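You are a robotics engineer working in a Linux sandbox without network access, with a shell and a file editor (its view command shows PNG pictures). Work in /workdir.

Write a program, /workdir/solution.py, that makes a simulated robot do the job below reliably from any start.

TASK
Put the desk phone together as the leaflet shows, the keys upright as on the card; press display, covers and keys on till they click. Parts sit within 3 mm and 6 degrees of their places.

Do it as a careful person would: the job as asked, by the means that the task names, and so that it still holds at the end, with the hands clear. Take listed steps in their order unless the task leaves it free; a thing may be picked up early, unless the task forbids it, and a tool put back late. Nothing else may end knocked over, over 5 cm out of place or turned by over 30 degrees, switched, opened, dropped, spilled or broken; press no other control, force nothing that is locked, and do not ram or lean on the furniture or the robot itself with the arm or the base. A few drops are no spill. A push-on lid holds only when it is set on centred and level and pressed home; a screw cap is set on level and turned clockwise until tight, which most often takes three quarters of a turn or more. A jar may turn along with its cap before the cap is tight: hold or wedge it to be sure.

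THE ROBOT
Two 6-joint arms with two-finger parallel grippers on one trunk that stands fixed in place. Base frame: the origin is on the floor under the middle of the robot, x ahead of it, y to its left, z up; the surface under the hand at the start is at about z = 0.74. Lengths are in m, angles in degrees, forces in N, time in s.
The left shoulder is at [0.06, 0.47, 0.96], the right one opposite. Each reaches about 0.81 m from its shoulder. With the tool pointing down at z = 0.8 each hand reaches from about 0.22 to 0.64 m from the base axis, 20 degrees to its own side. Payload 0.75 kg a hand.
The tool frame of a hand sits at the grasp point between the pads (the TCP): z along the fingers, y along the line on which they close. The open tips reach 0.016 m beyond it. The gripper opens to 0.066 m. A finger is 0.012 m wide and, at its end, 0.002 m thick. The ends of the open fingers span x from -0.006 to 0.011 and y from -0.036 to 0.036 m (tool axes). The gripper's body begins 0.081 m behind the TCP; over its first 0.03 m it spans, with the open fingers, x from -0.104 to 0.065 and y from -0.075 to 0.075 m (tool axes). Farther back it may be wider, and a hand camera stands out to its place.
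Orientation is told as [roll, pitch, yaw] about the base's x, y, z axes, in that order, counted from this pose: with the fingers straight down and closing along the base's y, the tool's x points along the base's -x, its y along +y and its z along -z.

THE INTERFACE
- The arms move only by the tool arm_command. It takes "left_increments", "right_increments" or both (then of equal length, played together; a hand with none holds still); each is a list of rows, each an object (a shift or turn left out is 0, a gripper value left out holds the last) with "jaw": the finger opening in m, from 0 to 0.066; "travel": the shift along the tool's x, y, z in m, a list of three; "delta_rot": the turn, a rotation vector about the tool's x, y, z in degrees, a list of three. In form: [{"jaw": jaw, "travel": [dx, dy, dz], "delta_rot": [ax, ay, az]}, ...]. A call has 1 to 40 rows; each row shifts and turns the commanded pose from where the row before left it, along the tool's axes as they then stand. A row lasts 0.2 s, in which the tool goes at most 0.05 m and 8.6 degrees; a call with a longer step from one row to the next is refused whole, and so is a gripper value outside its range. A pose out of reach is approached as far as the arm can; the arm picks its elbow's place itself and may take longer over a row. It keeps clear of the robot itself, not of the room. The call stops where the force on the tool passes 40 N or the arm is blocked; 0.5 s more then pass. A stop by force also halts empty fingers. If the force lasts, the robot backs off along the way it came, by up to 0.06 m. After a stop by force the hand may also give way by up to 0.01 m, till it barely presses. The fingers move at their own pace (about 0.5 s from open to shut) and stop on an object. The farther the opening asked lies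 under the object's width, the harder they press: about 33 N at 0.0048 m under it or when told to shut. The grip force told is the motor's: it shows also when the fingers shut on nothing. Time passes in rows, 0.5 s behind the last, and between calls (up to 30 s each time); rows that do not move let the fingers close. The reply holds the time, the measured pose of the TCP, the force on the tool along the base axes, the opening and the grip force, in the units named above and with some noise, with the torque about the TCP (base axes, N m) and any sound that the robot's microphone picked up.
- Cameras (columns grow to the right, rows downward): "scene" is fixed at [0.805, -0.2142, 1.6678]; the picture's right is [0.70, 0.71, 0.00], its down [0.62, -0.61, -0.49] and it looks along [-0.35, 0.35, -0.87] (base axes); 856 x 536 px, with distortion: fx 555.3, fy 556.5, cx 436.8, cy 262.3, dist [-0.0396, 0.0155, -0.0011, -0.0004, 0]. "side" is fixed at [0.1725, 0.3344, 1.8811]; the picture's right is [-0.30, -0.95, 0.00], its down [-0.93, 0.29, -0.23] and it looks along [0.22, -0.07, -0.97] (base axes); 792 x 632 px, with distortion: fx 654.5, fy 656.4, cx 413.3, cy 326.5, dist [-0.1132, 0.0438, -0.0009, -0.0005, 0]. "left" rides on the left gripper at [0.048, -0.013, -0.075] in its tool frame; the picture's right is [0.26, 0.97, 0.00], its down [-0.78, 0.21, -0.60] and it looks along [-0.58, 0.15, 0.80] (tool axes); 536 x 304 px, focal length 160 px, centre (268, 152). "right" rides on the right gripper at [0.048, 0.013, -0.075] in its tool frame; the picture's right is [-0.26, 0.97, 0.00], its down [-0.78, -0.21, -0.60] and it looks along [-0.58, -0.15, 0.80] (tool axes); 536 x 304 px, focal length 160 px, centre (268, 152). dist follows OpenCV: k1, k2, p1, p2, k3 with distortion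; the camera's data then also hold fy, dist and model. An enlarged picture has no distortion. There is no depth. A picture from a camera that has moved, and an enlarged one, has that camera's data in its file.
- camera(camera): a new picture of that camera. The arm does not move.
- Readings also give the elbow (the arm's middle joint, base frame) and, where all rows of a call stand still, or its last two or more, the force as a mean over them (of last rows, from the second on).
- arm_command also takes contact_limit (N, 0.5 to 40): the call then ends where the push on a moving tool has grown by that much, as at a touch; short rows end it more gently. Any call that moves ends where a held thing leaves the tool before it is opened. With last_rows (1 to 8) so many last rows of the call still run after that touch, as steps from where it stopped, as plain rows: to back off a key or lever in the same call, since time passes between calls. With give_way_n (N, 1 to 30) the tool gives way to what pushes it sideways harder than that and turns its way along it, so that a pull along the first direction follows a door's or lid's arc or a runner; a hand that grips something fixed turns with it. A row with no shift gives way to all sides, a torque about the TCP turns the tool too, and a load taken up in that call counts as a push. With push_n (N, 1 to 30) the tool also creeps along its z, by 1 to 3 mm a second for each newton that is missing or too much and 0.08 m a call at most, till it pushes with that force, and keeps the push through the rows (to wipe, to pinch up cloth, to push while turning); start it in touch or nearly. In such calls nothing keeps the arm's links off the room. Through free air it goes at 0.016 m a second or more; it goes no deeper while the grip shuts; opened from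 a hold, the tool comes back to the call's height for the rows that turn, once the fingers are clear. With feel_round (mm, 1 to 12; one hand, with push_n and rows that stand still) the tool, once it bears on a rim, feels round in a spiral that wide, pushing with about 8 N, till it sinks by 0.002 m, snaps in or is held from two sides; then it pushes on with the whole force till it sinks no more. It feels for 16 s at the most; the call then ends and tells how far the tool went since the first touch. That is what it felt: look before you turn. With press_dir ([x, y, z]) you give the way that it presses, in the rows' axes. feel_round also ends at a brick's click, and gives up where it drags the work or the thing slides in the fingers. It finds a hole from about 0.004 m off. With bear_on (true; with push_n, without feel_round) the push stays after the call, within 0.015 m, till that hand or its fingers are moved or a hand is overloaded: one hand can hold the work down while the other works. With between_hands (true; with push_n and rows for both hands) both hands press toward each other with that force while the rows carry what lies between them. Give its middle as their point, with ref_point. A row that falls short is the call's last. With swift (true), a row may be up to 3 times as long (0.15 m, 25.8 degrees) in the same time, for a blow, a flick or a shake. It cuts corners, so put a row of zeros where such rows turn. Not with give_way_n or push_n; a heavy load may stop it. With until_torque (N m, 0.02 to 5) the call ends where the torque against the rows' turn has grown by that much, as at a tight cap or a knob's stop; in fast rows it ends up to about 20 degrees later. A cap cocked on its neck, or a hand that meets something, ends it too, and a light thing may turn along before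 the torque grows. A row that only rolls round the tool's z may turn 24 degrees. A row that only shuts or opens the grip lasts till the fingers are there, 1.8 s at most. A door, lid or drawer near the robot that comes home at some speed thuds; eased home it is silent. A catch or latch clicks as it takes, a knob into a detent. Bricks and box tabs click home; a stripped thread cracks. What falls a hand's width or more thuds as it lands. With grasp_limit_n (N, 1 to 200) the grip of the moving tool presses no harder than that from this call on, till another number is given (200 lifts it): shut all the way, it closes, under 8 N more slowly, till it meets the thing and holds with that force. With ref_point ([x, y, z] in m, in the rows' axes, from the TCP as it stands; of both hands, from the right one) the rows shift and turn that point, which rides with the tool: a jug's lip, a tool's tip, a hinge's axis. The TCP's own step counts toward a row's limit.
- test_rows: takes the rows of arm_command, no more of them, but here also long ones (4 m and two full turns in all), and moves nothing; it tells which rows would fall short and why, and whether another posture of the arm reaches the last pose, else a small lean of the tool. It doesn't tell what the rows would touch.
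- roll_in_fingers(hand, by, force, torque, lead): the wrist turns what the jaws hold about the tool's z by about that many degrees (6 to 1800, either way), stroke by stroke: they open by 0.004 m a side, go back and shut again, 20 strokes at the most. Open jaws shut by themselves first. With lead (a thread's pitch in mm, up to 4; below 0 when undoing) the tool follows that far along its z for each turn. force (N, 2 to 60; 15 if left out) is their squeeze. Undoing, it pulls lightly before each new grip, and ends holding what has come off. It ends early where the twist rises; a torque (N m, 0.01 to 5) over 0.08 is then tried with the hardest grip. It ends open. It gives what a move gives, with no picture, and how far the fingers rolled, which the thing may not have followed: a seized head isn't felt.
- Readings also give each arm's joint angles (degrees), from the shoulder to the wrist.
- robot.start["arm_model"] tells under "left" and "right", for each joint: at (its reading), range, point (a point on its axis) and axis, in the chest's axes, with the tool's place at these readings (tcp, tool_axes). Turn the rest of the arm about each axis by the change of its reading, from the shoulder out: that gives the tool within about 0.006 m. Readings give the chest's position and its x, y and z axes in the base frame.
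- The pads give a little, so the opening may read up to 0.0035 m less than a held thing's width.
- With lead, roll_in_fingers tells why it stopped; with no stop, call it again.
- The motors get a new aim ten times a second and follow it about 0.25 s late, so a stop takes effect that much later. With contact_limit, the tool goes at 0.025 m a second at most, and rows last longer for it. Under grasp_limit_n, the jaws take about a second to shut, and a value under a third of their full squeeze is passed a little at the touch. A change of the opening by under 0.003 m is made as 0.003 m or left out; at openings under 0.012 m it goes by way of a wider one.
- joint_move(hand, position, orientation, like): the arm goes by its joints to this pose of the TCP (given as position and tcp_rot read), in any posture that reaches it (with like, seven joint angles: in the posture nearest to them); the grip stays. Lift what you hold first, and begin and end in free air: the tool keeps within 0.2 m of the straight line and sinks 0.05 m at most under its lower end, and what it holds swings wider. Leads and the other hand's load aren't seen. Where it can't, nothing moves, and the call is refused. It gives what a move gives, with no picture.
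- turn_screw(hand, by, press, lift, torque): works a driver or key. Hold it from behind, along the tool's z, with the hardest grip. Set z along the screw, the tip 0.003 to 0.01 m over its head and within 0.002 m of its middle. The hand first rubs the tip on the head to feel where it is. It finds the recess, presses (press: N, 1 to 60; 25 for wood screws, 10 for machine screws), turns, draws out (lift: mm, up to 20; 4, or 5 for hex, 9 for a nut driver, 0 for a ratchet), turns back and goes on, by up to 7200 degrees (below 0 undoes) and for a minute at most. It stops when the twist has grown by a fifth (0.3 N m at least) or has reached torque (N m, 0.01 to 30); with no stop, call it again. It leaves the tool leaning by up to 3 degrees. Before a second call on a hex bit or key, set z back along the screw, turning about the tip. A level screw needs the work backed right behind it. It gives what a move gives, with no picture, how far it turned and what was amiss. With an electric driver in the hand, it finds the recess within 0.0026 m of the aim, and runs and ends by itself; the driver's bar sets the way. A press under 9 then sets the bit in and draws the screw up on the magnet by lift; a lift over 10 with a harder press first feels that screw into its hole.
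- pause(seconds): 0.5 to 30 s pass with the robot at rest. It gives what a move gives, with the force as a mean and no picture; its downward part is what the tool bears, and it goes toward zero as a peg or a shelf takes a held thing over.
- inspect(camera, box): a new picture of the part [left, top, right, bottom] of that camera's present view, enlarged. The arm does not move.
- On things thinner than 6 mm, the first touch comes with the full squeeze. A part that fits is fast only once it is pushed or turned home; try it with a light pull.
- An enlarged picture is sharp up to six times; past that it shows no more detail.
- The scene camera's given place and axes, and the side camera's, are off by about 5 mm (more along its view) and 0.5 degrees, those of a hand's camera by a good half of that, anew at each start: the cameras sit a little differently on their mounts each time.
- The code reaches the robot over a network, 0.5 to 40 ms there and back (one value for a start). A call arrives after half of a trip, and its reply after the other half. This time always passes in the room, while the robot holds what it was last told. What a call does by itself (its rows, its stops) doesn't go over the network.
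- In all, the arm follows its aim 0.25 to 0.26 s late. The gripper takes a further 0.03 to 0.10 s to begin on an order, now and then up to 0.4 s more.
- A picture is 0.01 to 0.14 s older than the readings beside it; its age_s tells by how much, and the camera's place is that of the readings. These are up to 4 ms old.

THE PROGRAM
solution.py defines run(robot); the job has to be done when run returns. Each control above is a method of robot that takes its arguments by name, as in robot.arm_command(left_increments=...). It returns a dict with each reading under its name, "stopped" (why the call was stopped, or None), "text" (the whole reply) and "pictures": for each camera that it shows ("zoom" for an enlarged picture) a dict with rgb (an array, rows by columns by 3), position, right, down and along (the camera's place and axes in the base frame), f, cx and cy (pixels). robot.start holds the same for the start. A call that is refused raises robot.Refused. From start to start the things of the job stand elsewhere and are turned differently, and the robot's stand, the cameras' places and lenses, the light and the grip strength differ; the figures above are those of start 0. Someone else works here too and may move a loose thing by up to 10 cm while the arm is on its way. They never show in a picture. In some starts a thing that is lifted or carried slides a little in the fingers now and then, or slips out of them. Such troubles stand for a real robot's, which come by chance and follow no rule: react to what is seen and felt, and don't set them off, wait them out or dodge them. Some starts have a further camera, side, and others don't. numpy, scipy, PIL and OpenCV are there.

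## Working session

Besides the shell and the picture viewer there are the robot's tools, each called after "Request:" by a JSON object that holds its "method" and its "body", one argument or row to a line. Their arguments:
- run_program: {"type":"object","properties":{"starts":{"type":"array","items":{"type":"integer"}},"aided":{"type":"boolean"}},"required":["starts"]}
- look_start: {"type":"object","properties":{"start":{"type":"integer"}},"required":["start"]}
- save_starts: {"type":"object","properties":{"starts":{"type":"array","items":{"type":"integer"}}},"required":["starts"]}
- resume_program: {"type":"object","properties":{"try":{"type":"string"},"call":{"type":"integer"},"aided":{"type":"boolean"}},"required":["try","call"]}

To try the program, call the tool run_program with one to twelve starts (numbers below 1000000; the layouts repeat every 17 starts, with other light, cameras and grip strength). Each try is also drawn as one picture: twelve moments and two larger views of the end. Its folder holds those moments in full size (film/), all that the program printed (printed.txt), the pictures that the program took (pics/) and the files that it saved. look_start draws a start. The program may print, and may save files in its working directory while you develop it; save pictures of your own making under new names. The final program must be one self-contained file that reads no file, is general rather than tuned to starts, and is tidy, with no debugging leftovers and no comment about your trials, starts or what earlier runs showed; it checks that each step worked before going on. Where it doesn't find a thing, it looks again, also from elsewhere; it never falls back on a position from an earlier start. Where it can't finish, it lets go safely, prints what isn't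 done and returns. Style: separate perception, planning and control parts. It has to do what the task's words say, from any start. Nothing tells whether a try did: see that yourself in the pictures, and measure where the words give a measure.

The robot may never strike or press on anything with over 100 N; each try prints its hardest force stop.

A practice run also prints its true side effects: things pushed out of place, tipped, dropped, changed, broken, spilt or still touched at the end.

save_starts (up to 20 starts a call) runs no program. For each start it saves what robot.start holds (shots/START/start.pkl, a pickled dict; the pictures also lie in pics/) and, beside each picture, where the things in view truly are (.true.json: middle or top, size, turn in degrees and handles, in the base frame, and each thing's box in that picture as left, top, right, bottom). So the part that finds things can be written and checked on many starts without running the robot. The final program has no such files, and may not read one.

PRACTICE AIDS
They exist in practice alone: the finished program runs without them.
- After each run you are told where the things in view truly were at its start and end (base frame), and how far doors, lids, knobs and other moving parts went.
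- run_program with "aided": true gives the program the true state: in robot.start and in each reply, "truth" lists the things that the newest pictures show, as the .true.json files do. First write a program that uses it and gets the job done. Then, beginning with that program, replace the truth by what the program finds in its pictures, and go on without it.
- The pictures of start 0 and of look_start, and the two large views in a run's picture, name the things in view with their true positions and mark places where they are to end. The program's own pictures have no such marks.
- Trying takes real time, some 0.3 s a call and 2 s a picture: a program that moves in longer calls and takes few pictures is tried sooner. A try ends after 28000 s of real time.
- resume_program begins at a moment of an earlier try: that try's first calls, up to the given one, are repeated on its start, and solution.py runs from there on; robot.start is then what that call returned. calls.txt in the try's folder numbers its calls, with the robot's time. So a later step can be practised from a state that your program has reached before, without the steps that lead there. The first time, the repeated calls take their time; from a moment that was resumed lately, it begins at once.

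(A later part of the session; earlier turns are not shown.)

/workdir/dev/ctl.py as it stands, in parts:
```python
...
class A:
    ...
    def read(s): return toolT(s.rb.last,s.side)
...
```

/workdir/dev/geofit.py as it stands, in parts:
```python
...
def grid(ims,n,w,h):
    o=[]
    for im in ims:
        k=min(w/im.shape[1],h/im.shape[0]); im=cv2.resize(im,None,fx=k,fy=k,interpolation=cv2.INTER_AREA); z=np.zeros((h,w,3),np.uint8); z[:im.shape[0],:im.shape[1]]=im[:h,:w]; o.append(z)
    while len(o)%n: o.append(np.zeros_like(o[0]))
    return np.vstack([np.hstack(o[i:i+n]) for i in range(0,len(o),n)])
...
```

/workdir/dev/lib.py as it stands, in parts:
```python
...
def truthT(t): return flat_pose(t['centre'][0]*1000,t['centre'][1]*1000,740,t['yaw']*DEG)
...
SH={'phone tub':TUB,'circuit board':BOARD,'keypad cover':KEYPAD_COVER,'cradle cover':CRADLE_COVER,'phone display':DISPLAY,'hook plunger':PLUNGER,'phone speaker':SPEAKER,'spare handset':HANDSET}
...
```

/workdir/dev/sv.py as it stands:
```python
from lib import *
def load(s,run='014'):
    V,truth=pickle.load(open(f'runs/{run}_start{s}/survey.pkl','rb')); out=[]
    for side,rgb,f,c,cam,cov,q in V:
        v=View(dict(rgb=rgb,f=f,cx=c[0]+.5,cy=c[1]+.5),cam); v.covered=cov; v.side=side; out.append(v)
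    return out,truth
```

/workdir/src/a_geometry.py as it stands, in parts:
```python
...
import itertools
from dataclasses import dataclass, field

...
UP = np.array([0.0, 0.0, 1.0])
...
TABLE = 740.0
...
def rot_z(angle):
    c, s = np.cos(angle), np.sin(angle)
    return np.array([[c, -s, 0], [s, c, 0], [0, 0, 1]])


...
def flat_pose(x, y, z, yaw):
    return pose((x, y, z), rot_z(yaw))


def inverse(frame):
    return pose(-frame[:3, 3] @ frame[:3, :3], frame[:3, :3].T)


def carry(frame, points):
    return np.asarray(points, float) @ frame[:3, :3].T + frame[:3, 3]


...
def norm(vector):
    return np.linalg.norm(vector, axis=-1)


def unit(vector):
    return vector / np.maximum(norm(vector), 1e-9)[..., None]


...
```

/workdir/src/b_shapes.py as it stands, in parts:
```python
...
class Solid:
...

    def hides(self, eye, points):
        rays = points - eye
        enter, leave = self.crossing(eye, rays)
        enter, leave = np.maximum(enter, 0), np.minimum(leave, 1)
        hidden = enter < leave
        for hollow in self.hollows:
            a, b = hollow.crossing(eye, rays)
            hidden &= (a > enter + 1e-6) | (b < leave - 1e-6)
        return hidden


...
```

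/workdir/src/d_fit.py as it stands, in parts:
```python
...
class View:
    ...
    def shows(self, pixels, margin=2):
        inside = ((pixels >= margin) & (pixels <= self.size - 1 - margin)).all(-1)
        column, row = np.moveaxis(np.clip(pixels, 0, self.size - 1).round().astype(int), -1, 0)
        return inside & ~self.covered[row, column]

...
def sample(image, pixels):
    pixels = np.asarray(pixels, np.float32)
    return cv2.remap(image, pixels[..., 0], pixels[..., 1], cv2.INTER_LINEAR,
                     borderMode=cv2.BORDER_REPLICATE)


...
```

View /workdir/view/t.jpg

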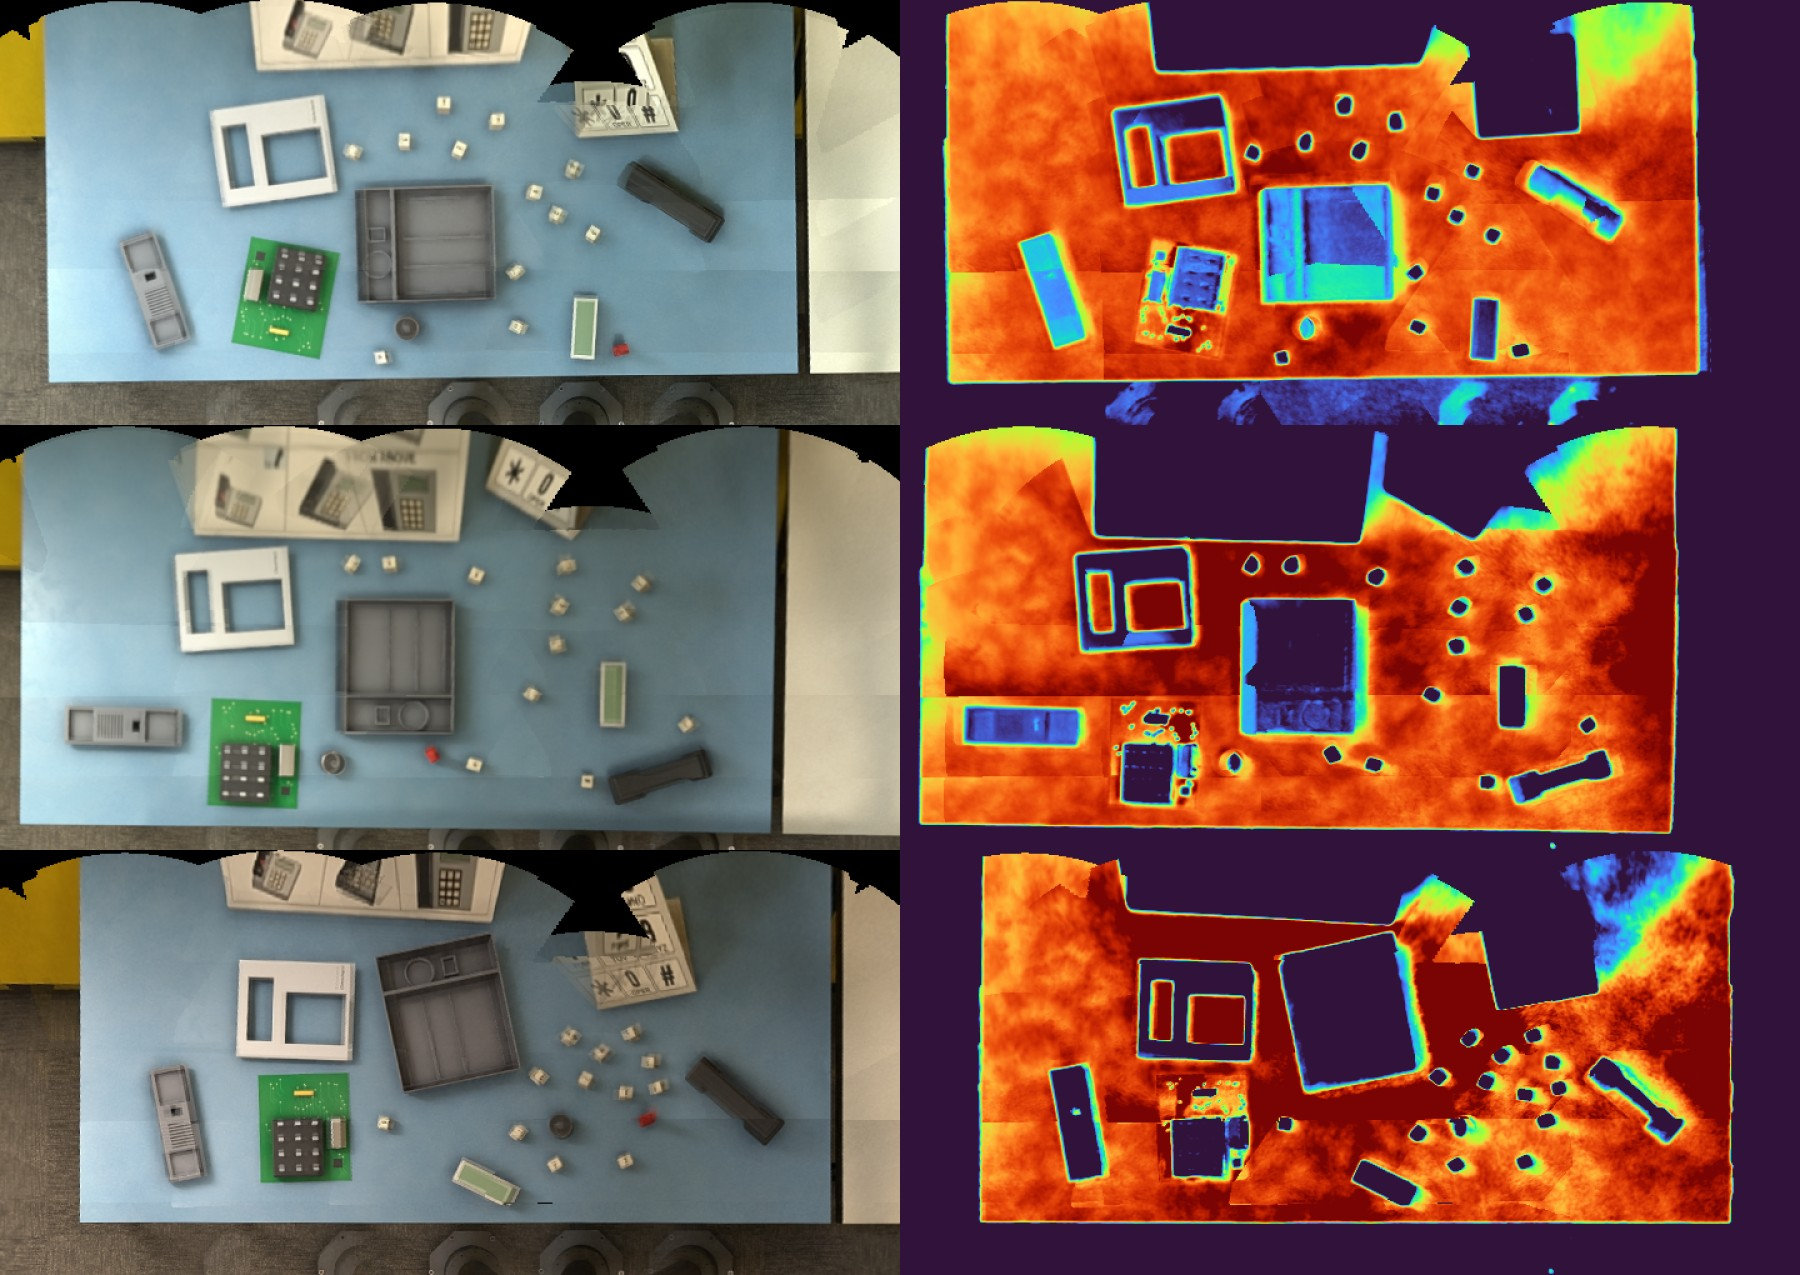

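View /workdir/view/t2.jpg

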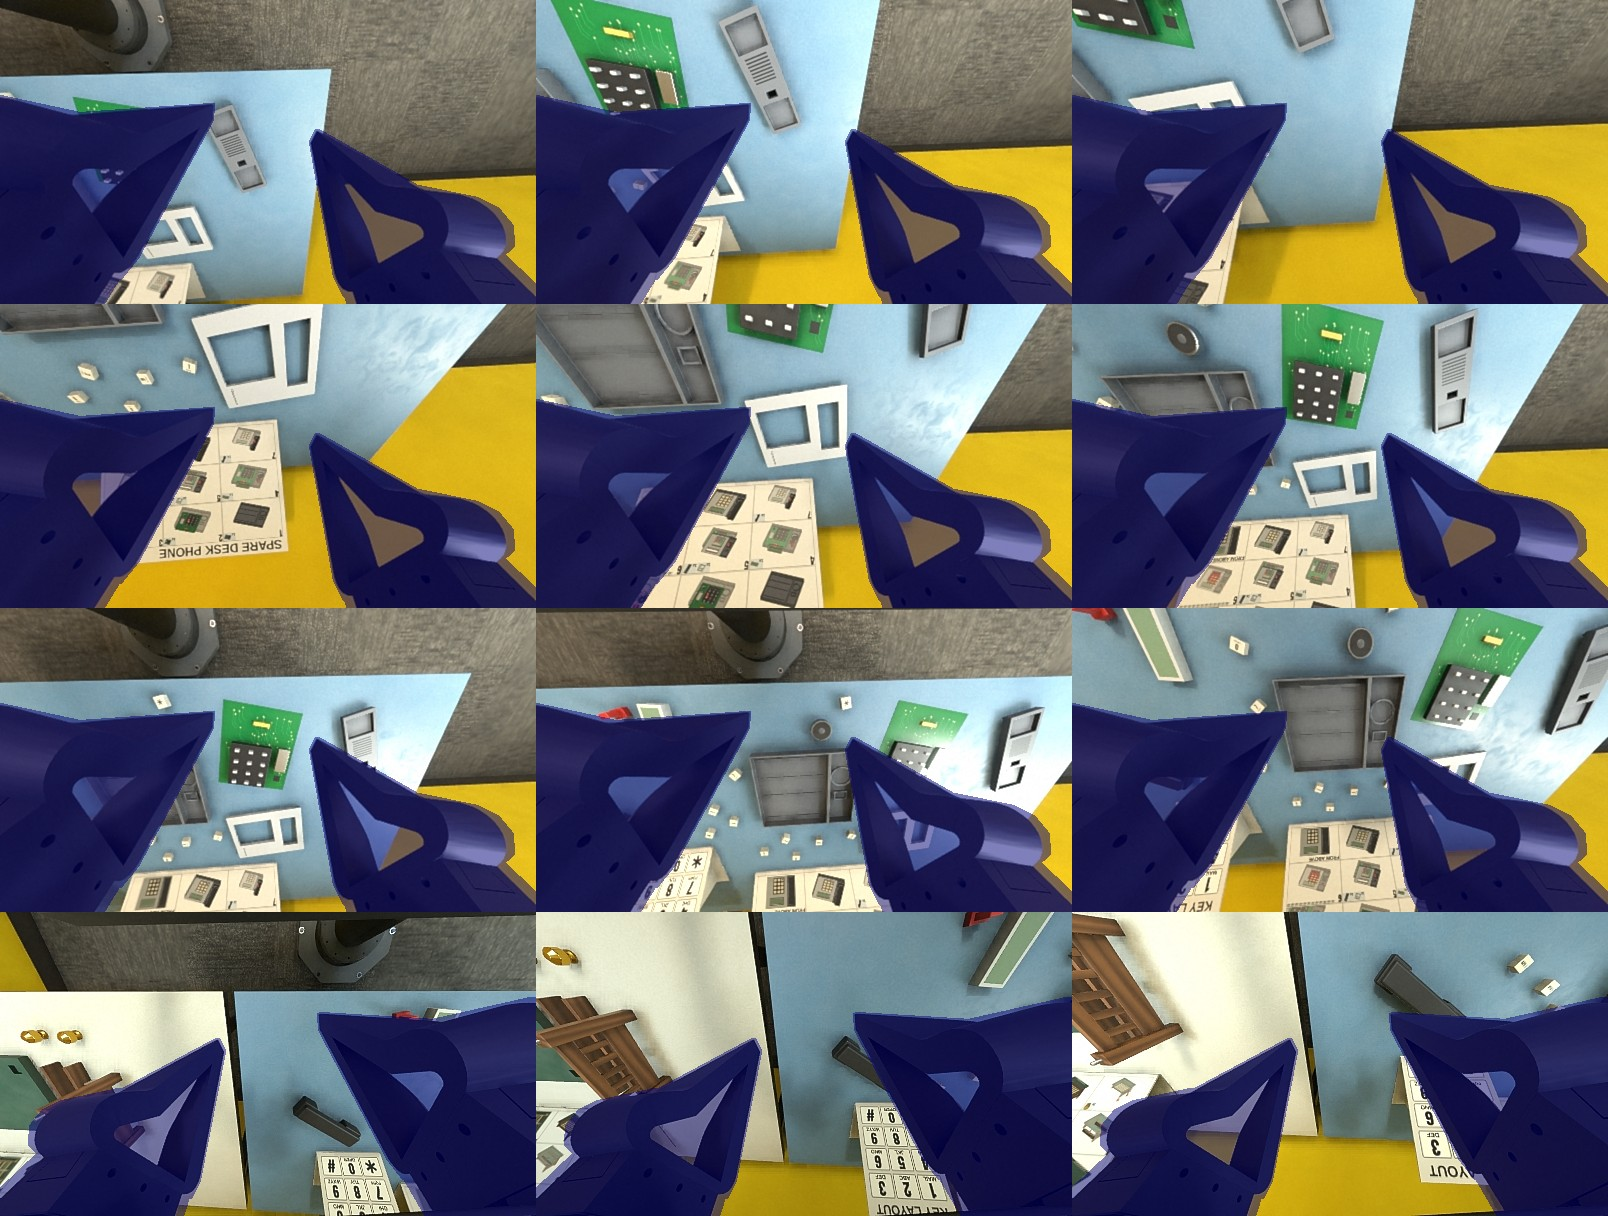

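```bash
cd /workdir; cat > src/f_detect.py <<'E'


def tints(view, pixels):
    """Lightness, blueness and greenness at pixels, on a scale of ratios."""
    r, g, b = np.moveaxis(np.log(sample(view.rgb, pixels) + np.float32(15)), -1, 0)
    return np.stack([(r + g + b) / 3, b - r, g - (r + b) / 2], -1)


class TableMap:
    """The table from above, merged from many views: where it is bare, and what tints lie on it."""

    CELL = 3.0
    LOW, HIGH = np.array([180.0, -620.0]), np.array([860.0, 900.0])

    def __init__(self, views):
        x, y = np.meshgrid(*(np.arange(a, b, self.CELL) for a, b in zip(self.LOW, self.HIGH)), indexing="ij")
        self.places = np.stack([x, y, np.full_like(x, TABLE + 8)], -1)
        total, bare, tint = np.zeros(x.shape) + 1e-9, np.zeros(x.shape), np.zeros(self.places.shape)
        for view in views:
            pixels, steep = view.pixels(self.places), unit(view.eye - self.places)[..., 2]
            weight = view.shows(pixels) * (steep > 0.5) * steep**8
            seen = tints(view, pixels)
            near = seen[weight > 0.03]
            if len(near) < 300:
                continue
            blue = near[:, 1] - 2 * np.abs(near[:, 2] - np.median(near[:, 2]))
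            seen -= np.median(near[blue > np.percentile(blue, 95) - 0.13], 0)
            unlike = np.hypot(np.minimum(seen[..., 1], 0), 1.3 * seen[..., 2])
            total += weight
            bare += weight * np.clip((0.24 - unlike) / 0.1, 0, 1)
            tint += weight[..., None] * seen
        self.seen = total > 1e-3
        self.taken = np.clip((0.6 - bare / total) / 0.45, 0, 1).astype(np.float32)
        self.tint = (tint / total[..., None]).astype(np.float32)
        self.claimed = np.zeros(x.shape, bool)

    def under(self, shape, frame, margin):
        local = carry(inverse(frame), self.places)[..., :2]
        return (np.abs(local - shape.middle[:2]) <= (shape.high - shape.low)[:2] / 2 + margin).all(-1)

    def claim(self, shape, frame):
        self.claimed |= self.under(shape, frame, 4)

    def candidates(self, kind, count):
        """Poses at which an unclaimed patch has a part's footprint and tint, best first."""
        size = (kind.shape.high - kind.shape.low)[:2]
        steps = np.arange(-(half := int(norm(size) / 2 / self.CELL) + 5), half + 1) * self.CELL
        offsets = np.stack([*np.meshgrid(steps, steps, indexing="ij"), np.zeros((len(steps),) * 2)], -1)
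        taken = np.where(self.claimed, 0, self.taken)
        layers = np.dstack([taken, self.tint * taken[..., None]])
        best, best_yaw = np.full(taken.shape, -1.0), np.zeros(taken.shape)
        for yaw in np.linspace(0, np.pi, int(max(size) / 6) + 1, False):
            local = offsets @ rot_z(yaw)
            beyond = (np.abs(local[..., :2]) - size / 2).max(-1)
            inside = (kind.shape.plan_distance(local) < -1.5).astype(np.float32)
            around = ((beyond > 4) & (beyond < 11)).astype(np.float32)
            mean = cv2.filter2D(layers, -1, inside / inside.sum())
            tint = mean[..., 1:] / np.maximum(mean[..., :1], 0.1)
            unlike = norm((tint - kind.tint) * (0.6, 1, 1))
            score = mean[..., 0] - cv2.filter2D(taken, -1, around / around.sum()) - np.maximum(unlike - 0.2, 0)
            best_yaw, best = np.where(score > best, yaw, best_yaw), np.maximum(score, best)
        found = []
        while len(found) < count and best.max() > 0.25:
            cell = np.unravel_index(best.argmax(), best.shape)
            found.append(flat_pose(*self.places[cell][:2], TABLE, best_yaw[cell]))
            self.note = getattr(self, 'note', []) + [(best[cell], cell)]
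            best[self.under(kind.shape, found[-1], min(size) / 2)] = -1
        return found
E
python3 - <<'E'
s=open('/workdir/src/b_shapes.py').read()
s=s.replace('''    def hides(self, eye, points):
        rays = points - eye''','''    def distance(self, points):
        """How far points lie outside it, by the nearest face; negative within."""
        beyond = np.abs(points - (self.low + self.high) / 2) - (self.high - self.low) / 2
        if self.circular:
            radius = (self.high[0] - self.low[0]) / 2
            beyond[..., :2] = norm(beyond[..., :2] + radius)[..., None] - radius
        distance = np.minimum(beyond.max(-1), 0) + norm(np.maximum(beyond, 0))
        for hollow in self.hollows:
            distance = np.maximum(distance, -hollow.distance(points))
        return distance

    def hides(self, eye, points):
        rays = points - eye''')
s=s.replace('''    def hides(self, eye, points):
        hidden = np.zeros(len(points), bool)
        for solid''','''    def distance(self, points):
        return np.min([solid.distance(points) for solid in self.solids], 0)

    def plan_distance(self, points):
        """The same for its footprint, in which only holes that go right through are left out."""
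        distances = []
        for solid in self.solids:
            holes = tuple(replace(h, low=h.low - 99 * UP, high=h.high + 99 * UP)
                          for h in solid.hollows if h.low[2] <= solid.low[2])
            column = replace(solid, low=solid.low - 50 * UP, high=solid.high + 50 * UP, hollows=holes)
            distances.append(column.distance(points))
        return np.min(distances, 0)

    def hides(self, eye, points):
        hidden = np.zeros(len(points), bool)
        for solid''')
open('/workdir/src/b_shapes.py','w').write(s)
s=open('/workdir/src/a_geometry.py').read()
s=s.replace("import dataclass, field","import dataclass, field, replace")
open('/workdir/src/a_geometry.py','w').write(s)
E
cat > dev/t1.py <<'E'
from sv import *
ims=[]; TI={}
for s in(3,6,7,11,15):
    V,truth=load(s); t=time.time(); m=TableMap(V); print(time.time()-t)
    for n,t in truth.items():
        sh=SH.get(n,KEY); T=truthT(t); k=(sh.plan_distance(carry(inverse(T),m.places)*[1,1,0])<-1.5)*m.taken; TI.setdefault(n if n in SH else 'key',[]).append(np.r_[(m.tint*k[...,None]).sum((0,1))/k.sum(),k.sum()/(sh.plan_distance(carry(inverse(T),m.places)*[1,1,0])<-1.5).sum()])
    ims.append(cv2.cvtColor((m.taken*255).astype(np.uint8)[::-1,::-1],cv2.COLOR_GRAY2BGR))
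for n,a in TI.items(): print(n,np.mean(a,0),np.std(a,0))
cv2.imwrite('view/t.jpg',grid(ims,2,760,340),[1,90])
E
python3 dev/t1.py
```

```text
0.924199104309082
0.8169679641723633
0.8420999050140381
0.7081825733184814
0.7989778518676758
phone tub [-0.34 -0.29 -0.05  0.99] [0.03 0.01 0.   0.01]
circuit board [-0.52 -0.2   0.32  0.96] [0.04 0.02 0.02 0.02]
phone speaker [-0.49 -0.34 -0.03  0.88] [0.08 0.01 0.   0.05]
hook plunger [-0.47 -1.18 -0.43  1.  ] [0.12 0.1  0.04 0.01]
spare handset [-0.69 -0.35 -0.03  0.92] [0.06 0.02 0.   0.04]
phone display [ 0.15 -0.38  0.09  0.94] [0.03 0.01 0.01 0.06]
cradle cover [-0.17 -0.28 -0.04  0.94] [0.04 0.01 0.   0.05]
keypad cover [ 0.34 -0.32 -0.03  0.93] [0.04 0.01 0.   0.08]
key [ 0.29 -0.44 -0.    0.91] [0.07 0.03 0.01 0.1 ]
```

View /workdir/view/t.jpg

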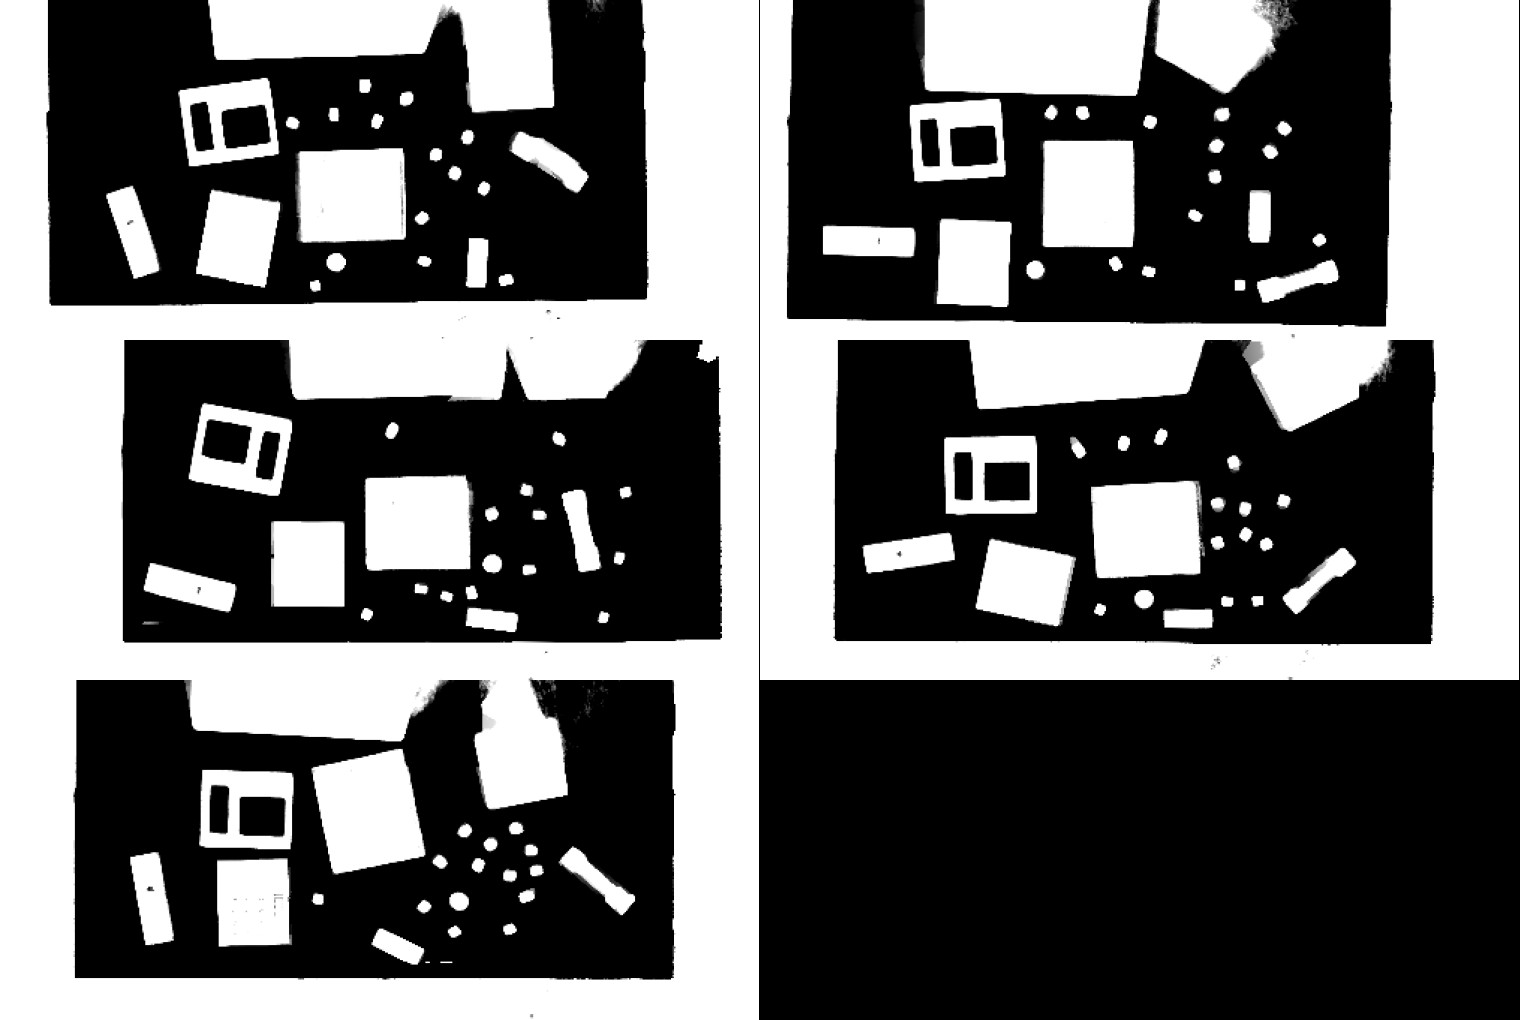

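```bash
cd /workdir; ls -la . src dev; wc -l src/*.py dev/*.py; cat src/a_geometry.py src/b_shapes.py
```

```text
.:
total 40
drwxr-xr-x  9 agent agent 4096 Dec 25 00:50 .
drwxr-xr-x 22 root  root  4096 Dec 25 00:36 ..
drwxr-xr-x  3 agent agent 4096 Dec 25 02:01 dev
drwxr-xr-x  2 agent agent 4096 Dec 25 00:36 pics
drwxr-xr-x 31 agent agent 4096 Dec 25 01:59 runs
drwxr-xr-x 19 agent agent 4096 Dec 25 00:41 shots
-rw-r--r--  1 agent agent  908 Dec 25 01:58 solution.py
drwxr-xr-x  2 agent agent 4096 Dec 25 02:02 src
drwxr-xr-x  3 agent agent 4096 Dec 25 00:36 start0
drwxr-xr-x  2 agent agent 4096 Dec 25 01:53 view

dev:
total 376
drwxr-xr-x 3 agent agent   4096 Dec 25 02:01 .
drwxr-xr-x 9 agent agent   4096 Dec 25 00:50 ..
drwxr-xr-x 2 agent agent   4096 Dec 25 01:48 __pycache__
-rw-r--r-- 1 agent agent   2654 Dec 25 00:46 basic.py
-rw-r--r-- 1 agent agent   3004 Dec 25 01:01 common.py
-rw-r--r-- 1 agent agent   1281 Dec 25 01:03 ctl.py
-rw-r--r-- 1 agent agent   2906 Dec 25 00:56 dims.pkl
-rw-r--r-- 1 agent agent    906 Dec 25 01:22 drift.py
-rw-r--r-- 1 agent agent 172425 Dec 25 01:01 err1.pkl
-rw-r--r-- 1 agent agent   1176 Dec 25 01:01 err1.py
-rw-r--r-- 1 agent agent   1980 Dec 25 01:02 err2.py
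-rw-r--r-- 1 agent agent    382 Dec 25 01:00 f2.py
-rw-r--r-- 1 agent agent   1218 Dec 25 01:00 f3.py
-rw-r--r-- 1 agent agent    883 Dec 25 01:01 f4.py
-rw-r--r-- 1 agent agent   2304 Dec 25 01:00 fing.py
-rw-r--r-- 1 agent agent   9085 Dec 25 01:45 geofit.py
-rw-r--r-- 1 agent agent   1081 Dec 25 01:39 jl.py
-rw-r--r-- 1 agent agent    672 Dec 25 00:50 lag.py
-rw-r--r-- 1 agent agent    371 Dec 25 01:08 lag2.py
-rw-r--r-- 1 agent agent    773 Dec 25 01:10 lag3.py
-rw-r--r-- 1 agent agent   6821 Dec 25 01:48 lib.py
-rw-r--r-- 1 agent agent   1068 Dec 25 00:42 list2.py
-rw-r--r-- 1 agent agent    962 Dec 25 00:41 list_starts.py
-rw-r--r-- 1 agent agent    900 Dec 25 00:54 m2.py
-rw-r--r-- 1 agent agent    599 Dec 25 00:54 m3.py
-rw-r--r-- 1 agent agent    917 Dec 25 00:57 m4.py
-rw-r--r-- 1 agent agent   2629 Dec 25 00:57 m5.py
-rw-r--r-- 1 agent agent    829 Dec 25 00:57 m6.py
-rw-r--r-- 1 agent agent    624 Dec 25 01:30 mont.py
-rw-r--r-- 1 agent agent   1049 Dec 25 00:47 mosaic.py
-rw-r--r-- 1 agent agent   5777 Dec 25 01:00 mounts.pkl
-rw-r--r-- 1 agent agent    763 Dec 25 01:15 pp.py
-rw-r--r-- 1 agent agent   1033 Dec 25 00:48 reach.py
-rw-r--r-- 1 agent agent    967 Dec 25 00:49 rect.py
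-rw-r--r-- 1 agent agent  25571 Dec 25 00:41 starts.txt
-rw-r--r-- 1 agent agent    280 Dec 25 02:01 sv.py
-rw-r--r-- 1 agent agent    638 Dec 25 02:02 t1.py
-rw-r--r-- 1 agent agent   1857 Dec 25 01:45 tubb.py
-rw-r--r-- 1 agent agent   1071 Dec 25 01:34 tubc.py
-rw-r--r-- 1 agent agent    679 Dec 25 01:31 tubr.py
-rw-r--r-- 1 agent agent   1117 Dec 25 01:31 tubv.py
-rw-r--r-- 1 agent agent   1044 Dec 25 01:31 u.py

src:
total 64
drwxr-xr-x 2 agent agent  4096 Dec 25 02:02 .
drwxr-xr-x 9 agent agent  4096 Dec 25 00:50 ..
-rw-r--r-- 1 agent agent  4260 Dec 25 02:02 a_geometry.py
-rw-r--r-- 1 agent agent  8162 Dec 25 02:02 b_shapes.py
-rw-r--r-- 1 agent agent  2457 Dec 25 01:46 c_parts.py
-rw-r--r-- 1 agent agent 11955 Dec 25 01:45 d_fit.py
-rw-r--r-- 1 agent agent  6108 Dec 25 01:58 e_hand.py
-rw-r--r-- 1 agent agent  3687 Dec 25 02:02 f_detect.py
-rw-r--r-- 1 agent agent  8536 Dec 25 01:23 g_control.py
  137 src/a_geometry.py
  174 src/b_shapes.py
   44 src/c_parts.py
  241 src/d_fit.py
  132 src/e_hand.py
   68 src/f_detect.py
  177 src/g_control.py
   52 dev/basic.py
   46 dev/common.py
   20 dev/ctl.py
   11 dev/drift.py
   21 dev/err1.py
   27 dev/err2.py
    8 dev/f2.py
   22 dev/f3.py
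   15 dev/f4.py
   35 dev/fing.py
  117 dev/geofit.py
   14 dev/jl.py
   15 dev/lag.py
   10 dev/lag2.py
   13 dev/lag3.py
   95 dev/lib.py
   18 dev/list2.py
   15 dev/list_starts.py
   13 dev/m2.py
    9 dev/m3.py
   16 dev/m4.py
   33 dev/m5.py
   14 dev/m6.py
    7 dev/mont.py
   17 dev/mosaic.py
   11 dev/pp.py
   14 dev/reach.py
   15 dev/rect.py
    6 dev/sv.py
    9 dev/t1.py
   18 dev/tubb.py
   18 dev/tubc.py
   14 dev/tubr.py
   17 dev/tubv.py
   14 dev/u.py
 1772 total
"""Assembles the desk phone: board, plunger, speaker, display, covers, keys and handset.

Lengths are in millimetres, angles in radians unless a name says degrees; poses are 4 x 4
matrices. The file has five parts: geometry, part models, perception, control, planning.
"""
import itertools
from dataclasses import dataclass, field, replace

import cv2
import numpy as np
from scipy.optimize import least_squares, linear_sum_assignment
from scipy.spatial.transform import Rotation

# ======================================================================================
# Geometry
# ======================================================================================

DEG = np.pi / 180
UP = np.array([0.0, 0.0, 1.0])
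FINGERS_DOWN = np.diag([-1.0, 1.0, -1.0])
TABLE = 740.0


def rot(vector):
    return cv2.Rodrigues(np.asarray(vector, float))[0]


def rot_vector(matrix):
    return Rotation.from_matrix(matrix[:3, :3]).as_rotvec()


def rot_y(angle):
    c, s = np.cos(angle), np.sin(angle)
    return np.array([[c, 0, s], [0, 1, 0], [-s, 0, c]])


def rot_z(angle):
    c, s = np.cos(angle), np.sin(angle)
    return np.array([[c, -s, 0], [s, c, 0], [0, 0, 1]])


def pose(place=(0, 0, 0), turn=None):
    result = np.eye(4)
    result[:3, 3] = place
    if turn is not None:
        result[:3, :3] = turn
    return result


def flat_pose(x, y, z, yaw):
    return pose((x, y, z), rot_z(yaw))


def inverse(frame):
    return pose(-frame[:3, 3] @ frame[:3, :3], frame[:3, :3].T)


def carry(frame, points):
    return np.asarray(points, float) @ frame[:3, :3].T + frame[:3, 3]


def shifted(frame, offset):
    result = frame.copy()
    result[..., :3, 3] += offset
    return result


def turned_about(point, vector):
    turn = rot(vector)
    return pose(point - turn @ point, turn)


def yaw_of(frame):
    return np.arctan2(frame[1, 0] - frame[0, 1], frame[0, 0] + frame[1, 1])


def tilt_of(frame):
    return np.arccos(np.clip(frame[2, 2], -1, 1))


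def wrap(angle):
    return (angle + np.pi) % (2 * np.pi) - np.pi


def norm(vector):
    return np.linalg.norm(vector, axis=-1)


def unit(vector):
    return vector / np.maximum(norm(vector), 1e-9)[..., None]


def gap_between(a, b):
    """Distance and angle from one pose to another."""
    return norm(a[:3, 3] - b[:3, 3]), norm(rot_vector(a[:3, :3].T @ b[:3, :3]))


class Kinematics:
    """One arm: waist, shoulder, elbow and a wrist whose three axes meet."""

    UPPER, FORE, HAND = 305.9, 300.0, 199.7
    LOWEST = np.array([-175, -92.7, 14, -125, 10, -175]) * DEG
    HIGHEST = np.array([175, 81.3, 166.7, 125, 126, 175]) * DEG

    def __init__(self, shoulder):
        self.shoulder = np.asarray(shoulder, float)

    def tool(self, q):
        upper = rot_z(q[0]) @ rot_y(q[1])
        fore = upper @ rot_y(q[2])
        hand = fore @ rot_z(q[3]) @ rot_y(q[4]) @ rot_z(q[5])
        reach = self.UPPER * upper[:, 2] + self.FORE * fore[:, 2] + self.HAND * hand[:, 2]
        return pose(self.shoulder + reach, hand)

    def joints(self, tool):
        """Joint angles for poses, elbow up; beyond reach, those of the stretched arm."""
        x, y, z = np.moveaxis(tool[..., :3, 3] - self.HAND * tool[..., :3, 2] - self.shoulder, -1, 0)
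        span = np.sqrt(x * x + y * y + z * z)
        slope = np.arctan2(np.hypot(x, y), z)

        def corner(near, far):
            return np.arccos(np.clip((near**2 + span**2 - far**2) / (2 * near * span), -1, 1))

        waist = np.arctan2(y, x)
        upper = slope - corner(self.UPPER, self.FORE)
        fore = slope + corner(self.FORE, self.UPPER)
        rows = np.moveaxis(tool[..., :3, :3], (-2, -1), (0, 1))
        out = np.cos(waist) * rows[0] + np.sin(waist) * rows[1]
        side = np.cos(waist) * rows[1] - np.sin(waist) * rows[0]
        across = np.cos(fore) * out - np.sin(fore) * rows[2]
        ahead = np.sin(fore) * out + np.cos(fore) * rows[2]
        return np.stack([waist, upper, fore - upper, np.arctan2(side[2], across[2]),
                         np.arccos(np.clip(ahead[2], -1, 1)), np.arctan2(ahead[1], -ahead[0])], -1)

    def room(self, q):
        """How far the joints are from their ends, a straight elbow and a straight wrist."""
        return np.minimum(q - self.LOWEST, self.HIGHEST - q).min(-1)


# ======================================================================================
# Part models: solids for what hides what, edges for what a picture shows
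# ======================================================================================

ANY, HUE, LIT = 0, 1, 2  # an edge shows as any step, a change of hue, or a lit top against shade


@dataclass
class Solid:
    """A box or an upright cylinder with softened edges; hollows are cut out of it."""
    low: np.ndarray
    high: np.ndarray
    soft: float = 0.0
    circular: bool = False
    hollows: tuple = ()
    foot: float = 1.0  # how much its lowest edges count in a fit
    weight: float = 1.0
    step: int = ANY

    def crossing(self, origin, rays):
        """Where each ray enters and leaves the outer body, as shares of its length."""
        rays = np.where(np.abs(rays) < 1e-9, 1e-9, rays)
        a, b = (self.low - origin) / rays, (self.high - origin) / rays
        enter, leave = np.minimum(a, b).max(1), np.maximum(a, b).min(1)
        if self.circular:
            offset = origin[..., :2] - (self.low + self.high)[:2] / 2
            radius = (self.high[0] - self.low[0]) / 2
            square = (rays[:, :2] ** 2).sum(1)
            middle = -(rays[:, :2] * offset).sum(1) / square
            spread = middle**2 - ((offset**2).sum(-1) - radius**2) / square
            half = np.where(spread > 0, np.sqrt(np.abs(spread)), -1.0)
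            enter, leave = np.maximum(enter, middle - half), np.minimum(leave, middle + half)
        return enter, leave

    def distance(self, points):
        """How far points lie outside it, by the nearest face; negative within."""
        beyond = np.abs(points - (self.low + self.high) / 2) - (self.high - self.low) / 2
        if self.circular:
            radius = (self.high[0] - self.low[0]) / 2
            beyond[..., :2] = norm(beyond[..., :2] + radius)[..., None] - radius
        distance = np.minimum(beyond.max(-1), 0) + norm(np.maximum(beyond, 0))
        for hollow in self.hollows:
            distance = np.maximum(distance, -hollow.distance(points))
        return distance

    def hides(self, eye, points):
        rays = points - eye
        enter, leave = self.crossing(eye, rays)
        enter, leave = np.maximum(enter, 0), np.minimum(leave, 1)
        hidden = enter < leave
        for hollow in self.hollows:
            a, b = hollow.crossing(eye, rays)
            hidden &= (a > enter + 1e-6) | (b < leave - 1e-6)
        return hidden


def box(size, z, at=(0, 0), **more):
    half = np.array(size) / 2
    return Solid(np.append(np.subtract(at, half), z[0]), np.append(np.add(at, half), z[1]), **more)


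def cylinder(diameter, z, at=(0, 0), **more):
    return box((diameter, diameter), z, at, circular=True, **more)


def outline(solid, spacing):
    """Points round a solid's plan, with their outward normals and the side they lie on."""
    middle, half = (solid.low + solid.high)[:2] / 2, (solid.high - solid.low)[:2] / 2
    if solid.circular:
        angle = np.linspace(0, 2 * np.pi, int(round(2 * np.pi * half[0] / spacing / 4)) * 4, False)
        normals = np.c_[np.cos(angle), np.sin(angle)]
        return middle + half[0] * normals, normals
    points, normals = [], []
    for axis, sign in itertools.product((0, 1), (-1, 1)):
        length = max(half[1 - axis] - solid.soft - 0.4, 0.3)
        share = spread_over(2 * length, spacing)
        normal = np.zeros((len(share), 2))
        normal[:, axis] = sign
        point = middle + normal * half
        point[:, 1 - axis] += length * (2 * share - 1)
        points.append(point)
        normals.append(normal)
    return np.vstack(points), np.vstack(normals)


def spread_over(length, spacing):
    count = max(int(round(length / spacing)), 3)
    return (np.arange(count) + 0.5) / count


class Shape:
    """A part: its solids, and samples of its edges and of the outlines printed on it.

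    Each sample has a place, the normals of the two faces that meet there, the radius they
    are softened by, a weight and a kind of step. A print has the same normal twice.
    """

    def __init__(self, solids, prints=(), spacing=2.5):
        self.solids = solids
        rows = []

        def add(points, along, first, second, soft, weight, step=ANY):
            columns = [np.broadcast_to(v, points.shape) for v in (points, along, first, second)]
            if weight > 0:
                rows.append(np.c_[(*columns, np.full((len(points), 3), (soft, weight, step)))])

        def ring(solid, z, facing, outward, soft, weight):
            points, normals = outline(solid, spacing)
            points, normals = np.c_[points, np.full(len(points), z)], np.c_[normals, 0 * points[:, 0]]
            second = outward * normals if outward else facing * UP
            step = solid.step if facing > 0 or solid.step == HUE else ANY
            add(points, np.cross(UP, normals) * (outward or 1), facing * UP, second, soft, weight, step)

        for solid in solids:
            (x0, y0, z0), (x1, y1, z1) = solid.low, solid.high
            ring(solid, z1, 1, 1, solid.soft, solid.weight)
            ring(solid, z0, -1, 1, solid.soft, solid.weight * solid.foot)
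            clear = z1 - z0 - 2 * solid.soft - 0.8
            if not solid.circular and clear > 2:
                heights = z0 + solid.soft + 0.4 + clear * spread_over(clear, spacing)
                for (x, nx), (y, ny) in itertools.product(((x0, -1), (x1, 1)), ((y0, -1), (y1, 1))):
                    points = np.c_[np.full((len(heights), 2), (x, y)), heights]
                    add(points, UP, (nx, 0, 0), (0, ny, 0), solid.soft, solid.weight)
            for hollow in solid.hollows:
                weight = solid.weight * hollow.weight
                ring(hollow, z1, 1, -1, hollow.soft, weight)
                if hollow.low[2] <= z0:
                    ring(hollow, z0, -1, -1, hollow.soft, weight * hollow.foot)
        for mark in prints:
            ring(mark, mark.high[2], 1, 0, 0.0, mark.weight)
        table = np.vstack(rows)
        self.points, self.along, self.first, self.second = (table[:, i:i + 3] for i in (0, 3, 6, 9))
        self.soft, self.weight, self.step = table[:, 12:].T
        self.low = np.min([s.low for s in solids], 0)
        self.high = np.max([s.high for s in solids], 0)
        self.middle = (self.low + self.high) / 2
        self.corners = np.array(list(itertools.product(*zip(self.low, self.high))))

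    def distance(self, points):
        return np.min([solid.distance(points) for solid in self.solids], 0)

    def plan_distance(self, points):
        """The same for its footprint, in which only holes that go right through are left out."""
        distances = []
        for solid in self.solids:
            holes = tuple(replace(h, low=h.low - 99 * UP, high=h.high + 99 * UP)
                          for h in solid.hollows if h.low[2] <= solid.low[2])
            column = replace(solid, low=solid.low - 50 * UP, high=solid.high + 50 * UP, hollows=holes)
            distances.append(column.distance(points))
        return np.min(distances, 0)

    def hides(self, eye, points):
        hidden = np.zeros(len(points), bool)
        for solid in self.solids:
            hidden |= solid.hides(eye, points)
        return hidden

    def edges_from(self, eye):
        """Where each edge sample appears from an eye, a point just off it, its weight and step.

        A softened edge shows where the sight line grazes it, or midway if both faces show.
        """
        sight = unit(eye - self.points)
        a, b = (sight * self.first).sum(1), (sight * self.second).sum(1)
        ridge = self.first + self.second
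        grazed = unit(np.cross(self.along, sight))
        grazed *= np.sign((grazed * ridge).sum(1))[:, None]
        both = np.minimum(a, b) > 0.02
        normal = np.where(both[:, None], unit(ridge), grazed)
        points = self.points + self.soft[:, None] * (normal - ridge)
        weight = self.weight * (np.maximum(a, b) > 0.08) * np.where(both & (self.soft > 0), 0.5, 1)
        return points, self.points + 0.15 * ridge, weight, np.where(both & (self.step == HUE), LIT, self.step)
```

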